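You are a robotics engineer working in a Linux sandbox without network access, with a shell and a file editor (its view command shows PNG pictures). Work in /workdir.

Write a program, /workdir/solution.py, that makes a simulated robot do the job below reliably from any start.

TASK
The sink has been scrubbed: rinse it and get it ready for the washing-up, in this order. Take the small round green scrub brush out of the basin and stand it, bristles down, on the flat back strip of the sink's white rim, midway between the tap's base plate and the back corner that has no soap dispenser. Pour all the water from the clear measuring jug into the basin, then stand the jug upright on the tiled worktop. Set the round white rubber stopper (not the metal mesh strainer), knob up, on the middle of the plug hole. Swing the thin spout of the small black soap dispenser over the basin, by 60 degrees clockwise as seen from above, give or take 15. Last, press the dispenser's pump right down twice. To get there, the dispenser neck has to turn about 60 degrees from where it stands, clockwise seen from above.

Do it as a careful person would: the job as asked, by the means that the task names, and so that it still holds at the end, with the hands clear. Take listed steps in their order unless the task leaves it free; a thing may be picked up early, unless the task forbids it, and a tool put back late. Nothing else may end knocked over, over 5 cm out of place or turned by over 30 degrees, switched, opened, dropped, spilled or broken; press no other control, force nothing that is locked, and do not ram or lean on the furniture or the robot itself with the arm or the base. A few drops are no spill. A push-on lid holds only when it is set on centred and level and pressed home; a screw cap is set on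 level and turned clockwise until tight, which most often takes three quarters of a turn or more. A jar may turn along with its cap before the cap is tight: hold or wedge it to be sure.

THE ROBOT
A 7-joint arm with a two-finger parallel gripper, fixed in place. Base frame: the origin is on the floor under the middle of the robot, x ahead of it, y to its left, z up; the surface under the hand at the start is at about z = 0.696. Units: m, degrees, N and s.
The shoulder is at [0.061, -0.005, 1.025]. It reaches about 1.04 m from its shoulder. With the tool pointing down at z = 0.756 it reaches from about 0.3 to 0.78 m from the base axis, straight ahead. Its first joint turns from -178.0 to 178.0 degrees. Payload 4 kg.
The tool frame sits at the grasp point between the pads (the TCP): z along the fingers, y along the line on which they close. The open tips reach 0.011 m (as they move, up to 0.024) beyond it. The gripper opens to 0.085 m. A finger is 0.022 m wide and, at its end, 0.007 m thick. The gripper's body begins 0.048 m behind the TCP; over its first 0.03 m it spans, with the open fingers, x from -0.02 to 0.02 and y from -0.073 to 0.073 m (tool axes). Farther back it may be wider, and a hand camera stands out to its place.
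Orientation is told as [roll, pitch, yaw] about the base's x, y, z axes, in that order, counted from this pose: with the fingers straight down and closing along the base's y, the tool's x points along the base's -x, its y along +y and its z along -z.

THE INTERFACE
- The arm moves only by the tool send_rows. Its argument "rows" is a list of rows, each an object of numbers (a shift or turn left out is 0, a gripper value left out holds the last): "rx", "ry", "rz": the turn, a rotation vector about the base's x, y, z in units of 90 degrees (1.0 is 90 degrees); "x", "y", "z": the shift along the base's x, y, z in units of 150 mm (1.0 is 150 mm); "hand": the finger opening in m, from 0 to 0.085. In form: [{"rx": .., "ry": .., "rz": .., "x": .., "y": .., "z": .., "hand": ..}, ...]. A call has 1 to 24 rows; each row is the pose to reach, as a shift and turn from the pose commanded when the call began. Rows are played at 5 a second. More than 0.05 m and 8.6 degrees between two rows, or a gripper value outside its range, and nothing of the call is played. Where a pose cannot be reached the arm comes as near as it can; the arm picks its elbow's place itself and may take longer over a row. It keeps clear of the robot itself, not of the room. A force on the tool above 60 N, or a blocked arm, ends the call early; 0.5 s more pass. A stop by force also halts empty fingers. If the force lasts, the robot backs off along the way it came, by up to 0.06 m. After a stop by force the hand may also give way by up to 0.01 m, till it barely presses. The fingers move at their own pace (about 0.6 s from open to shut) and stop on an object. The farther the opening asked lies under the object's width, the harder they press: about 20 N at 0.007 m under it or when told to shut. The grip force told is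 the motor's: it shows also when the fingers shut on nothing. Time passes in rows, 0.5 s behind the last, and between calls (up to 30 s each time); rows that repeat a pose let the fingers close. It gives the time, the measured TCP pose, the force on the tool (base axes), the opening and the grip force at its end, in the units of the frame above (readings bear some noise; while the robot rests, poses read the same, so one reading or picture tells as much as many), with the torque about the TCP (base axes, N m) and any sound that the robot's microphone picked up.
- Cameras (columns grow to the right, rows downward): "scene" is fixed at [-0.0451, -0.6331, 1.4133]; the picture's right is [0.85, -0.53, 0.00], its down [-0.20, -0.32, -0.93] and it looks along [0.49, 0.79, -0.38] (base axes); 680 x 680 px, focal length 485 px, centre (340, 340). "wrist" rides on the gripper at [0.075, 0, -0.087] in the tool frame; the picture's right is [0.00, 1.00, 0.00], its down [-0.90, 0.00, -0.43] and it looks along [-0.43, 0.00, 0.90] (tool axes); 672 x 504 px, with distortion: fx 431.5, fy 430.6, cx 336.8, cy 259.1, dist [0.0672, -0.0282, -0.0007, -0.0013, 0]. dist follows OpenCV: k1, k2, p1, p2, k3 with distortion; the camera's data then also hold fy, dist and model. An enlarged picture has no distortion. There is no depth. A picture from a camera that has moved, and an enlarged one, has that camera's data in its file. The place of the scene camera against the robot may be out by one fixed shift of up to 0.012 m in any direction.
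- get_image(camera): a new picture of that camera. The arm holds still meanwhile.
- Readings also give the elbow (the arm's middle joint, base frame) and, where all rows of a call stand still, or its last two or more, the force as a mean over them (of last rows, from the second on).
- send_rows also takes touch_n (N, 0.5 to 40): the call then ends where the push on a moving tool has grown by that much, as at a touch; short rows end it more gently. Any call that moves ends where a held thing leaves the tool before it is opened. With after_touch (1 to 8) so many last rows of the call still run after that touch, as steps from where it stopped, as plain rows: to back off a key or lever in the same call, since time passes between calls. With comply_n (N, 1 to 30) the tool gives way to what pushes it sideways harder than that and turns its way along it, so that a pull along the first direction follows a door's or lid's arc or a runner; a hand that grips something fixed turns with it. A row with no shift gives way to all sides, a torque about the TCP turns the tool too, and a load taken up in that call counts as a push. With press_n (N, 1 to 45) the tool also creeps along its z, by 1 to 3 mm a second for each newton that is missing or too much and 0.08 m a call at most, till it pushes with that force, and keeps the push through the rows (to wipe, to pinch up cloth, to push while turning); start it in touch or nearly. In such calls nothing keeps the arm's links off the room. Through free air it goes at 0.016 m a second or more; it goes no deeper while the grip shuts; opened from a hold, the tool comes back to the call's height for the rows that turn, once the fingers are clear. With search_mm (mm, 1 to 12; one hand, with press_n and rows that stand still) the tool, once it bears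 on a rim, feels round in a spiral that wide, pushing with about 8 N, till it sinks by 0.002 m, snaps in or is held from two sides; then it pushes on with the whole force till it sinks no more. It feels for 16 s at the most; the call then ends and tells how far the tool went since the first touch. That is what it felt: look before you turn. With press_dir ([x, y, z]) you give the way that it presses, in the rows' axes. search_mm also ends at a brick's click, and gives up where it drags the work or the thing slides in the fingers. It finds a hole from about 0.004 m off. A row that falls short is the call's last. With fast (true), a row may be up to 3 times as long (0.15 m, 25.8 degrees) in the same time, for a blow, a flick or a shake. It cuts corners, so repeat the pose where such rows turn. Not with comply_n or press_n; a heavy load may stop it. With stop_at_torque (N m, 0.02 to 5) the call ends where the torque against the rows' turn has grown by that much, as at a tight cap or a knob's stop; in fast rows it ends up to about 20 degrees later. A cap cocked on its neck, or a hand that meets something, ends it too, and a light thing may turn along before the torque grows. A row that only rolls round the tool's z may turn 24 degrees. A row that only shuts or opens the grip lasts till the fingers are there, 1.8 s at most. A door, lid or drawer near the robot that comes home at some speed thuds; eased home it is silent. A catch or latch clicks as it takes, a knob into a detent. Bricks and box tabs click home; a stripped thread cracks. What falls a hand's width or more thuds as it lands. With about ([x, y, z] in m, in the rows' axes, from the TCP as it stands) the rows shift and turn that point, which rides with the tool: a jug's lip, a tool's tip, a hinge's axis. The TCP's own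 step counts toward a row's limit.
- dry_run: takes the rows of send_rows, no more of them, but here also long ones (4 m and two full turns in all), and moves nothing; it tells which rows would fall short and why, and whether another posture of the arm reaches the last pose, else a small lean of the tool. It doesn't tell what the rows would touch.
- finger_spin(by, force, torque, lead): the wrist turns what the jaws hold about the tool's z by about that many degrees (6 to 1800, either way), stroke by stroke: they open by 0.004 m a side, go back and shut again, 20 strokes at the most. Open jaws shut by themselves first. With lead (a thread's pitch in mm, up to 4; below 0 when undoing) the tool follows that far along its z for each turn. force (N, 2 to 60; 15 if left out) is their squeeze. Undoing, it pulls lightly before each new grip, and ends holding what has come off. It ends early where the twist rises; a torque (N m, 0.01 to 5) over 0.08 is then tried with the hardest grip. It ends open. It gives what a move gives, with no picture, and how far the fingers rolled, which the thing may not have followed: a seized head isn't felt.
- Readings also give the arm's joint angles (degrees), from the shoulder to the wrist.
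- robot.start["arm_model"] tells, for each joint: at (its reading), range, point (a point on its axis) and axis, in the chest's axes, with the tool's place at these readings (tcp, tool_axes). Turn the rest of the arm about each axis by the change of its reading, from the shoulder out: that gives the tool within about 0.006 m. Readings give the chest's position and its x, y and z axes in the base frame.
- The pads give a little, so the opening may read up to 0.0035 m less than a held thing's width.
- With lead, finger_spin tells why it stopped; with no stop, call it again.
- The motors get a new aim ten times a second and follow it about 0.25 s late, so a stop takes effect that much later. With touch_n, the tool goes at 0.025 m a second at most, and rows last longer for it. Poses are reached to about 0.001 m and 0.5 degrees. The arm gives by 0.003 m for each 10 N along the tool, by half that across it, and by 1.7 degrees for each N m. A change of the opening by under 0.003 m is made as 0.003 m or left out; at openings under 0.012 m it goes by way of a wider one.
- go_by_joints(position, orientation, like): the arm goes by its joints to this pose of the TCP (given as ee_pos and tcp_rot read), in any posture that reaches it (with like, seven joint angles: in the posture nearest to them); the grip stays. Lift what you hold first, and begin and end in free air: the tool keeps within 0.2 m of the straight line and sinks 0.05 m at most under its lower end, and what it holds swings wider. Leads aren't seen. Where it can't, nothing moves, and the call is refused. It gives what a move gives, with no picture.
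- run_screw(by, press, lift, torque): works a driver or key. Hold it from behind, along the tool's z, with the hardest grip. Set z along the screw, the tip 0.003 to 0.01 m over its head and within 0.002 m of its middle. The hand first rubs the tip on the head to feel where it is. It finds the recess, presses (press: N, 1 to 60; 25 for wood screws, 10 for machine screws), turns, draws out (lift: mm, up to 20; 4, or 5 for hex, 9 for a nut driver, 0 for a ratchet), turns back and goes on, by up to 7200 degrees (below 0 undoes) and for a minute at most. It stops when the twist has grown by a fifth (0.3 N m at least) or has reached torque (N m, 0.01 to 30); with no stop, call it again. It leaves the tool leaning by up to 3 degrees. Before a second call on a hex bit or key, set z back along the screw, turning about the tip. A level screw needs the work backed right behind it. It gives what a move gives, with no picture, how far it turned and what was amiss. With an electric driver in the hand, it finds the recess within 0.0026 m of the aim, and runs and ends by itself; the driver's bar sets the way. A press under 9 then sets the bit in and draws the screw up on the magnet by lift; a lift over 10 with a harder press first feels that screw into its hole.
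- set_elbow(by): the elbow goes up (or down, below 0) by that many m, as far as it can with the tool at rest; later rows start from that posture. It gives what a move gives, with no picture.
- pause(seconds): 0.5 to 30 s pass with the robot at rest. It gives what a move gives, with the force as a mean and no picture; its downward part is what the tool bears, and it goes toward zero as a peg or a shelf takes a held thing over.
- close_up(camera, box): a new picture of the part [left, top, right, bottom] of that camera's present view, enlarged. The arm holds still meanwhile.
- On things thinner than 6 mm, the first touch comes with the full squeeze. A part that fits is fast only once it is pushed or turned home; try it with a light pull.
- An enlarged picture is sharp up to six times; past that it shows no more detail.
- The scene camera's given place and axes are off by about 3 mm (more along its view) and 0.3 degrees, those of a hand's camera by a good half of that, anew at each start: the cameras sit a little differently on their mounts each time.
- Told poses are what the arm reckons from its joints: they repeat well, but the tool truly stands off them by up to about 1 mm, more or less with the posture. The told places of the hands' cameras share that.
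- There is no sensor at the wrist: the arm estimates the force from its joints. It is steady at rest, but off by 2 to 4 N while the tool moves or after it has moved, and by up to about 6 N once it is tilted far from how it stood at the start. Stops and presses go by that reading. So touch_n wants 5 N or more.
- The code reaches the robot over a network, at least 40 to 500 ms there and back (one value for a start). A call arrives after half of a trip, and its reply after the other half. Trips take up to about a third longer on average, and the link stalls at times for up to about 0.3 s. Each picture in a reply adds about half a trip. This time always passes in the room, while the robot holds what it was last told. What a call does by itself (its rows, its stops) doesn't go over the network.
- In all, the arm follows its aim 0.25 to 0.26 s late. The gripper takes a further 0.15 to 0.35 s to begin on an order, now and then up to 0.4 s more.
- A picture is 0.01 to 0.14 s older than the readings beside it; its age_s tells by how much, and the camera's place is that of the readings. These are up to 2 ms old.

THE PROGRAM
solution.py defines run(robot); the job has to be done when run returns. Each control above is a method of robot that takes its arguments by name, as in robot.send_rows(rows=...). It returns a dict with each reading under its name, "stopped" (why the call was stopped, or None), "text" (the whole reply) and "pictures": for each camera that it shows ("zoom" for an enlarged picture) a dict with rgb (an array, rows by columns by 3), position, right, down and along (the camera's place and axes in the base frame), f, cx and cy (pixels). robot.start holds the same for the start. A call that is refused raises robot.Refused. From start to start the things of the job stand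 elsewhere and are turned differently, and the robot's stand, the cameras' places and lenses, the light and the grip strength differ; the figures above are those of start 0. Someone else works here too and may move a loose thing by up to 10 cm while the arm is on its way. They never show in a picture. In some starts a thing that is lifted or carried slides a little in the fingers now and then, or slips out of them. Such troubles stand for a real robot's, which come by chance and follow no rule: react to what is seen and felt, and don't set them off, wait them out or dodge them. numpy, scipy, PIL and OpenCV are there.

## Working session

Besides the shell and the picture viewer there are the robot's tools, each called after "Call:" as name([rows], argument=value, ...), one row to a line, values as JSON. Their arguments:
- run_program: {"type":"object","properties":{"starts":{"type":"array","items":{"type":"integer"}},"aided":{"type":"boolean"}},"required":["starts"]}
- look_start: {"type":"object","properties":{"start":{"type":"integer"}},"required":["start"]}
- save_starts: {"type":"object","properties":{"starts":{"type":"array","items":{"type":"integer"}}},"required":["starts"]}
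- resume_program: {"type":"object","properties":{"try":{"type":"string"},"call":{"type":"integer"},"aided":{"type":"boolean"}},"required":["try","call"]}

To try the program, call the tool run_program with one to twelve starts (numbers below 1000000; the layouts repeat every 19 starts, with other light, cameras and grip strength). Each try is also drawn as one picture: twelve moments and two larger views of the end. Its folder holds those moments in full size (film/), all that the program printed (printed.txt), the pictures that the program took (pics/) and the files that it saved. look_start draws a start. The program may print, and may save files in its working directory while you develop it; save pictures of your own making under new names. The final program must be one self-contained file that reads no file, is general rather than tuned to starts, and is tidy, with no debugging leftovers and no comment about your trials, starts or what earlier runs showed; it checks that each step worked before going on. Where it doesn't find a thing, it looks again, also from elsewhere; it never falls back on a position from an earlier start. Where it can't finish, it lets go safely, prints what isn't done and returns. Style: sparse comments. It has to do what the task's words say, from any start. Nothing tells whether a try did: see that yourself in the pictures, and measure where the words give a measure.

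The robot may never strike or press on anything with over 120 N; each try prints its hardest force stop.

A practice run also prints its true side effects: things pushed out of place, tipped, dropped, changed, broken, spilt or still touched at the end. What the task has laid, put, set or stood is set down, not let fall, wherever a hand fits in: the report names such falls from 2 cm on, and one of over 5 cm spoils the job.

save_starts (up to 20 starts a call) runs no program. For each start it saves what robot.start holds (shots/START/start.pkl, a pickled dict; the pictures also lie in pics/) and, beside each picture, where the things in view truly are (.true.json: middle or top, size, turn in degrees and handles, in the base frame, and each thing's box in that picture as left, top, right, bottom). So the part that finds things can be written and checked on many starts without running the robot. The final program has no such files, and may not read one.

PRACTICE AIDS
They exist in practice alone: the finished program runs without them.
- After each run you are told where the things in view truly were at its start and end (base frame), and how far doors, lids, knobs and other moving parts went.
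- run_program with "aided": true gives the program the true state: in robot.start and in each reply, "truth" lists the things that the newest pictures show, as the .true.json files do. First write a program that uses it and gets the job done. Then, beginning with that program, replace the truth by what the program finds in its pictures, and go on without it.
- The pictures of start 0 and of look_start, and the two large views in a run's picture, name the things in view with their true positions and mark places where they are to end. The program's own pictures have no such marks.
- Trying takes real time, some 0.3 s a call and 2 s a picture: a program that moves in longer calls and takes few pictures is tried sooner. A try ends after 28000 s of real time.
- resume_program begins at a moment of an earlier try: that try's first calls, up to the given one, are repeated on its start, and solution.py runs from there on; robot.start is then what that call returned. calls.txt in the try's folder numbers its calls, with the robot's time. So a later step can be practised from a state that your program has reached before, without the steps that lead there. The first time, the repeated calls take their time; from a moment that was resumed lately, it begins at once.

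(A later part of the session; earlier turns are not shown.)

View /tmp/water.png

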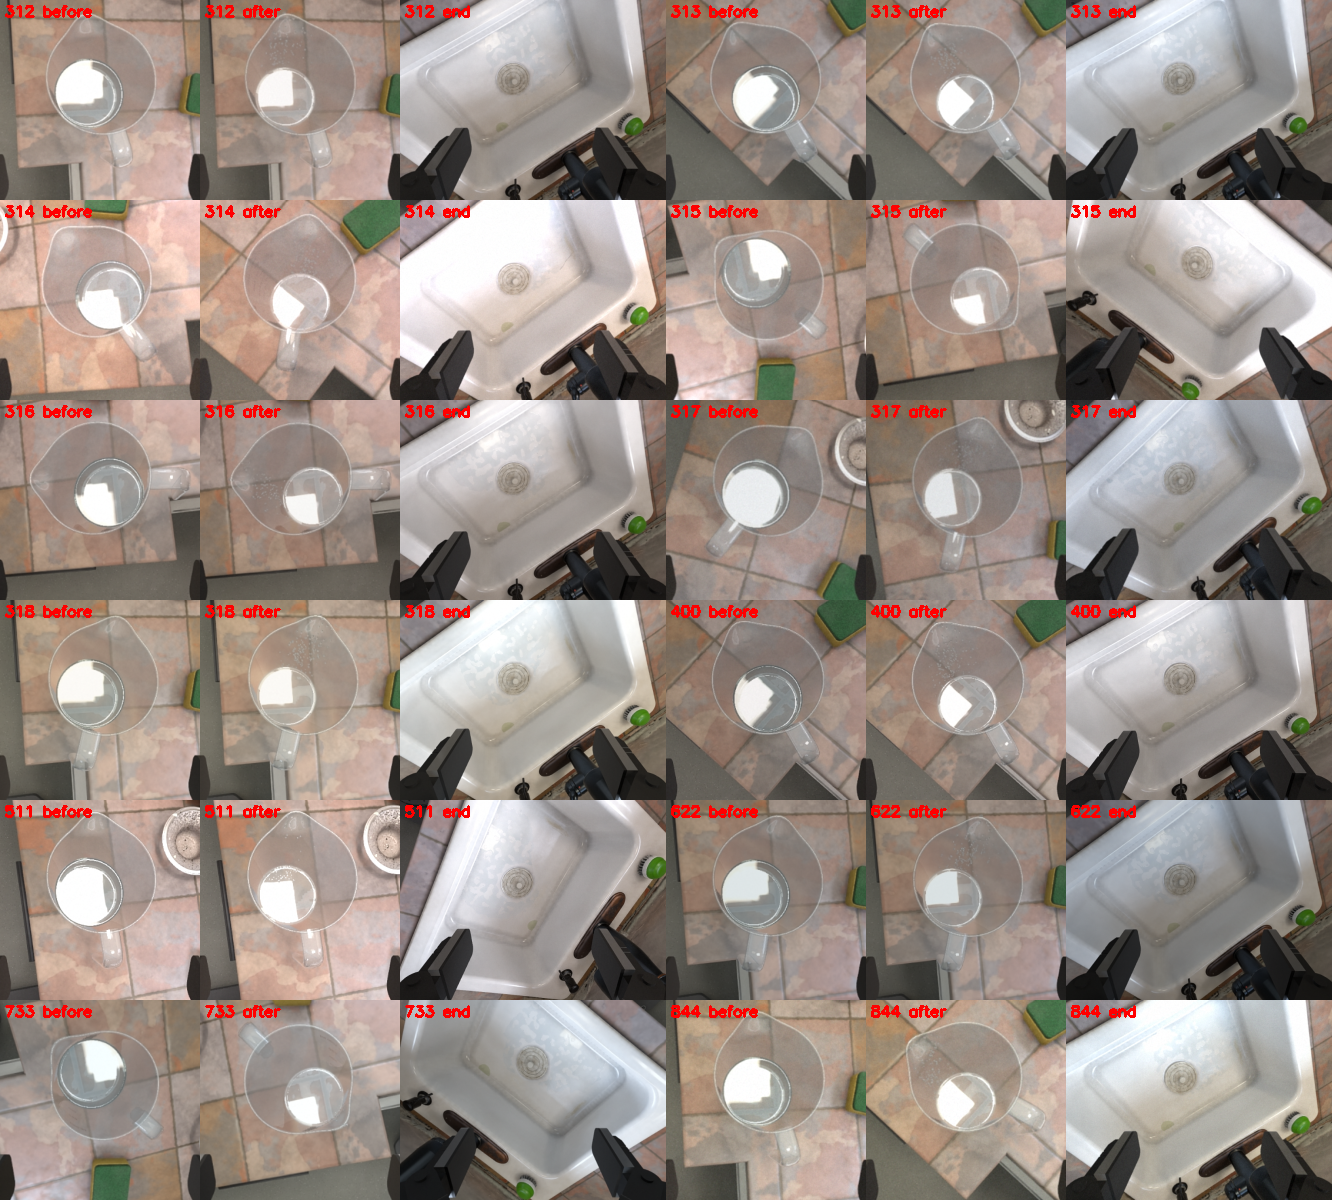

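```bash
cd /workdir && python3 - <<'EOF'
import itertools
for s in (313,316,400):
    calls=[l.split() for l in open(f'runs/021_start{s}/calls.txt')]
    groups=[list(g) for k,g in itertools.groupby(calls,key=lambda c:c[3]) if k=='send_rows']
    g=[g for g in groups if len(g)>9][2]
    print(s,[(c[0],round(float(c[1])-float(p[1]),1)) for p,c in zip(g,g[1:])])
EOF
cat > solution.py <<'EOF'
def run(robot):
    r = robot.start
    jug = [(t['centre'], t['yaw'], t['tilt']) for t in r.get('truth') or [] if t['name'] == 'measuring jug']
    print(r.get('clock'), r.get('ee_pos'), r.get('finger_gap'), r.get('force'), r.get('stopped'), jug)
EOF
```

```text
313 [('72', 3.1), ('73', 2.1), ('74', 1.5), ('75', 2.1), ('76', 5.3), ('77', 4.8), ('78', 5.5), ('79', 2.3), ('80', 1.4), ('81', 1.4), ('82', 1.9), ('83', 1.1)]
316 [('72', 3.0), ('73', 2.0), ('74', 1.2), ('75', 1.9), ('76', 6.1), ('77', 2.2), ('78', 6.1), ('79', 2.5), ('80', 5.3), ('81', 2.3), ('82', 1.2), ('83', 1.5), ('84', 1.8), ('85', 0.9)]
400 [('75', 3.2), ('76', 1.9), ('77', 1.4), ('78', 2.1), ('79', 5.8), ('80', 5.3), ('81', 6.3), ('82', 2.6), ('83', 1.3), ('84', 1.8), ('85', 1.9), ('86', 1.2)]
```

Call:
resume_program(try="021_start313", call=76, aided=true)

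```text
start 313: the program ran to its end; ended at 165 s after 0 calls; force stops 0; side effects: jug is still touched; picture: runs/022_start313/film.png
truly, at the start (base frame, m): palm scrub brush middle [0.654, -0.051, 0.723], turned 168.0 degrees; sink ledge top [0.782, 0.325, 0.915], turned -90.0 degrees; measuring jug middle [0.223, 0.76, 0.975], turned -106.0 degrees; white sink middle [0.606, 0.099, 0.673], turned -90.0 degrees; rubber sink stopper middle [0.59, 0.51, 0.917], turned -90.0 degrees; plug hole top [0.533, 0.081, 0.696], turned -90.0 degrees; dispenser neck middle [0.77, -0.107, 0.942], turned to 60.0 degrees (shut 0.0, open 60.0); soap pump middle [0.766, -0.109, 0.961], slid to -0.0 (shut 0.0, open 0.013); tap spout middle [0.66, 0.1, 1.256], turned to 0.0 degrees (shut 0.0, open 55.0); tap lever middle [0.775, 0.026, 1.05], turned to 0.0 degrees (shut 0.0, open 28.0); temperature knob middle [0.77, 0.036, 1.018], turned to -0.0 degrees (shut 0.0, open 80.0)
truly, at the end (base frame, m): palm scrub brush middle [0.775, 0.328, 0.942], turned -163.0 degrees; measuring jug middle [0.541, 0.258, 1.031], turned -13.0 degrees; white sink middle [0.606, 0.099, 0.673], turned -90.0 degrees; rubber sink stopper middle [0.59, 0.51, 0.917], turned -90.0 degrees; plug hole top [0.533, 0.081, 0.696], turned -90.0 degrees; soap pump middle [0.766, -0.109, 0.961], slid to -0.0 (shut 0.0, open 0.013); tap spout middle [0.66, 0.1, 1.256], turned to 0.0 degrees (shut 0.0, open 55.0); temperature knob middle [0.77, 0.036, 1.018], turned to -0.0 degrees (shut 0.0, open 80.0); tap lever middle [0.775, 0.026, 1.05], turned to 0.0 degrees (shut 0.0, open 28.0); cream cleanser flip lid middle [0.79, 0.6, 1.113], turned to -0.0 degrees (shut 0.0, open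 150.0); cream cleanser middle [0.79, 0.6, 1.006], turned -80.0 degrees; steel scourer middle [0.68, 0.62, 0.92], turned -90.0 degrees; sponge middle [0.465, 0.61, 0.919]
truly, parts that move: dispenser neck turns from 0 (shut) to 60 (open) degrees: 60 at the start, 60 to 60 on the way, 60 at the end; soap pump slides from 0 (shut) to 13 (open) mm: -0 at the start, -0 to -0 on the way, -0 at the end; tap spout turns from 0 (shut) to 55 (open) degrees: 0 at the start, 0 to 0 on the way, 0 at the end; tap lever turns from 0 (shut) to 28 (open) degrees: 0 at the start, 0 to 0 on the way, 0 at the end; temperature knob turns from 0 (shut) to 80 (open) degrees: -0 at the start, -0 to -0 on the way, -0 at the end; cream cleanser flip lid turns from 0 (shut) to 150 (open) degrees: -0 at the start, -0 to -0 on the way, -0 at the end; top drawer slides from 0 (shut) to 640 (open) mm: 0 at the start, 0 to 0 on the way, 0 at the end
164.6 [0.5992, 0.2419, 1.0692] 0.0492 [-1.0, 0.4, -4.9] None [([0.541, 0.259, 1.031], -13.0, 1)]
```

Call:
resume_program(try="021_start316", call=77, aided=true)

```text
start 316: the program ran to its end; ended at 165 s after 0 calls; force stops 0; side effects: jug is still touched; picture: runs/023_start316/film.png
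truly, at the start (base frame, m): palm scrub brush middle [0.707, -0.008, 0.723], turned -42.0 degrees; sink ledge top [0.832, 0.325, 0.915], turned -90.0 degrees; measuring jug middle [0.304, 0.597, 0.975], turned -2.0 degrees; white sink middle [0.656, 0.099, 0.673], turned -90.0 degrees; rubber sink stopper middle [0.64, 0.51, 0.917], turned -90.0 degrees; plug hole top [0.583, 0.081, 0.696], turned -90.0 degrees; soap pump middle [0.816, -0.109, 0.961], slid to -0.0 (shut 0.0, open 0.013); tap spout middle [0.71, 0.1, 1.256], turned to 0.0 degrees (shut 0.0, open 55.0)
truly, at the end (base frame, m): palm scrub brush middle [0.836, 0.327, 0.942], turned -17.0 degrees; sink ledge top [0.832, 0.325, 0.915], turned -90.0 degrees; measuring jug middle [0.499, -0.155, 1.028], turned -71.0 degrees; white sink middle [0.656, 0.099, 0.673], turned -90.0 degrees; rubber sink stopper middle [0.64, 0.51, 0.917], turned -90.0 degrees; plug hole top [0.583, 0.081, 0.696], turned -90.0 degrees; soap pump middle [0.816, -0.109, 0.961], slid to -0.0 (shut 0.0, open 0.013); dish rack middle [0.63, -0.525, 0.966], turned 0.0 degrees; tap lever middle [0.825, 0.026, 1.05], turned to 0.0 degrees (shut 0.0, open 28.0); temperature knob middle [0.82, 0.036, 1.018], turned to -0.0 degrees (shut 0.0, open 80.0); tap spout middle [0.71, 0.1, 1.256], turned to 0.0 degrees (shut 0.0, open 55.0); end cupboard drawer middle [0.554, -0.52, 0.774], slid to 0.0 (shut 0.0, open 0.545)
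truly, parts that move: soap pump slides from 0 (shut) to 13 (open) mm: -0 at the start, -0 to -0 on the way, -0 at the end; tap spout turns from 0 (shut) to 55 (open) degrees: 0 at the start, 0 to 0 on the way, 0 at the end; tap lever turns from 0 (shut) to 28 (open) degrees: 0 at the start, 0 to 0 on the way, 0 at the end; temperature knob turns from 0 (shut) to 80 (open) degrees: -0 at the start, -0 to -0 on the way, -0 at the end; cream cleanser flip lid turns from 0 (shut) to 150 (open) degrees: -0 at the start, -0 to -0 on the way, -0 at the end; top drawer slides from 0 (shut) to 640 (open) mm: 0 at the start, 0 to 0 on the way, 0 at the end; end cupboard drawer slides from 0 (shut) to 545 (open) mm: 0 at the start, 0 to 0 on the way, 0 at the end
164.6 [0.5131, -0.2132, 1.0687] 0.0486 [-3.4, 0.0, -6.6] None [([0.499, -0.155, 1.028], -71.0, 1)]
```

Call:
resume_program(try="021_start400", call=79, aided=true)

```text
start 400: the program ran to its end; ended at 180 s after 0 calls; force stops 0; side effects: jug is still touched; picture: runs/024_start400/film.png
truly, at the start (base frame, m): palm scrub brush middle [0.658, -0.018, 0.723], turned 150.0 degrees; sink ledge top [0.782, 0.325, 0.915], turned -90.0 degrees; measuring jug middle [0.257, 0.714, 0.975], turned -109.0 degrees; white sink middle [0.606, 0.099, 0.673], turned -90.0 degrees; rubber sink stopper middle [0.59, 0.51, 0.917], turned -90.0 degrees; plug hole top [0.533, 0.081, 0.696], turned -90.0 degrees; dispenser neck middle [0.77, -0.107, 0.942], turned to 60.0 degrees (shut 0.0, open 60.0); soap pump middle [0.766, -0.109, 0.961], slid to -0.0 (shut 0.0, open 0.013); tap spout middle [0.66, 0.1, 1.256], turned to 0.0 degrees (shut 0.0, open 55.0); tap lever middle [0.775, 0.026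, 1.05], turned to 0.0 degrees (shut 0.0, open 28.0)
truly, at the end (base frame, m): palm scrub brush middle [0.78, 0.325, 0.942], turned -160.0 degrees; measuring jug middle [0.546, 0.258, 1.031], turned -14.0 degrees; white sink middle [0.606, 0.099, 0.673], turned -90.0 degrees; rubber sink stopper middle [0.59, 0.51, 0.917], turned -90.0 degrees; plug hole top [0.533, 0.081, 0.696], turned -90.0 degrees; soap pump middle [0.766, -0.109, 0.961], slid to -0.0 (shut 0.0, open 0.013); tap spout middle [0.66, 0.1, 1.256], turned to 0.0 degrees (shut 0.0, open 55.0); tap lever middle [0.775, 0.026, 1.05], turned to 0.0 degrees (shut 0.0, open 28.0); cream cleanser flip lid middle [0.79, 0.6, 1.113], turned to -0.0 degrees (shut 0.0, open 150.0); cream cleanser middle [0.79, 0.6, 1.006], turned -80.0 degrees; steel scourer middle [0.68, 0.62, 0.92], turned -90.0 degrees; sponge middle [0.465, 0.61, 0.919]
truly, parts that move: dispenser neck turns from 0 (shut) to 60 (open) degrees: 60 at the start, 60 to 60 on the way, 60 at the end; soap pump slides from 0 (shut) to 13 (open) mm: -0 at the start, -0 to -0 on the way, -0 at the end; tap spout turns from 0 (shut) to 55 (open) degrees: 0 at the start, 0 to 0 on the way, 0 at the end; tap lever turns from 0 (shut) to 28 (open) degrees: 0 at the start, 0 to 0 on the way, 0 at the end; cream cleanser flip lid turns from 0 (shut) to 150 (open) degrees: -0 at the start, -0 to -0 on the way, -0 at the end; window sash turns from 0 (shut) to 80 (open) degrees: 0 at the start, 0 to 0 on the way, 0 at the end; end cupboard drawer slides from 0 (shut) to 545 (open) mm: 0 at the start, 0 to 0 on the way, 0 at the end; spray bottle trigger turns from 0 (shut) to 20 (open) degrees: -0 at the start, -0 to -0 on the way, -0 at the end
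179.4 [0.6049, 0.2412, 1.0693] 0.0492 [-0.3, -0.9, -4.7] None [([0.546, 0.258, 1.031], -14.0, 1)]
```

```bash
cd /workdir && cp final_021.py solution.py && cmp solution.py runs/021_start844/solution.py && python3 -m py_compile solution.py && echo "identical to the tested file" && grep -c -i -E "truth|pickle|open\(|# DEV" solution.py; tail -n 15 solution.py
```

```text
identical to the tested file
0

def run(robot):
    job = Job(robot)
    steps = [(job.survey, 'finding the sink'), (job.stand_brush, 'standing the brush on the rim'),
             (job.rinse, 'emptying the jug'), (job.set_stopper, 'setting the stopper'),
             (job.swing_spout, 'swinging the spout'), (job.press_pump, 'pressing the pump twice'),
             (job.check_over, 'the last check')]
    for i, (step, _) in enumerate(steps):
        try:
            step()
        except (Unfinished, robot.Refused) as reason:
            job.let_go()
            print(f'Stopped: {reason}. Not done: {", ".join(name for _, name in steps[i:])}.')
            return
    print('All steps are done.')
```

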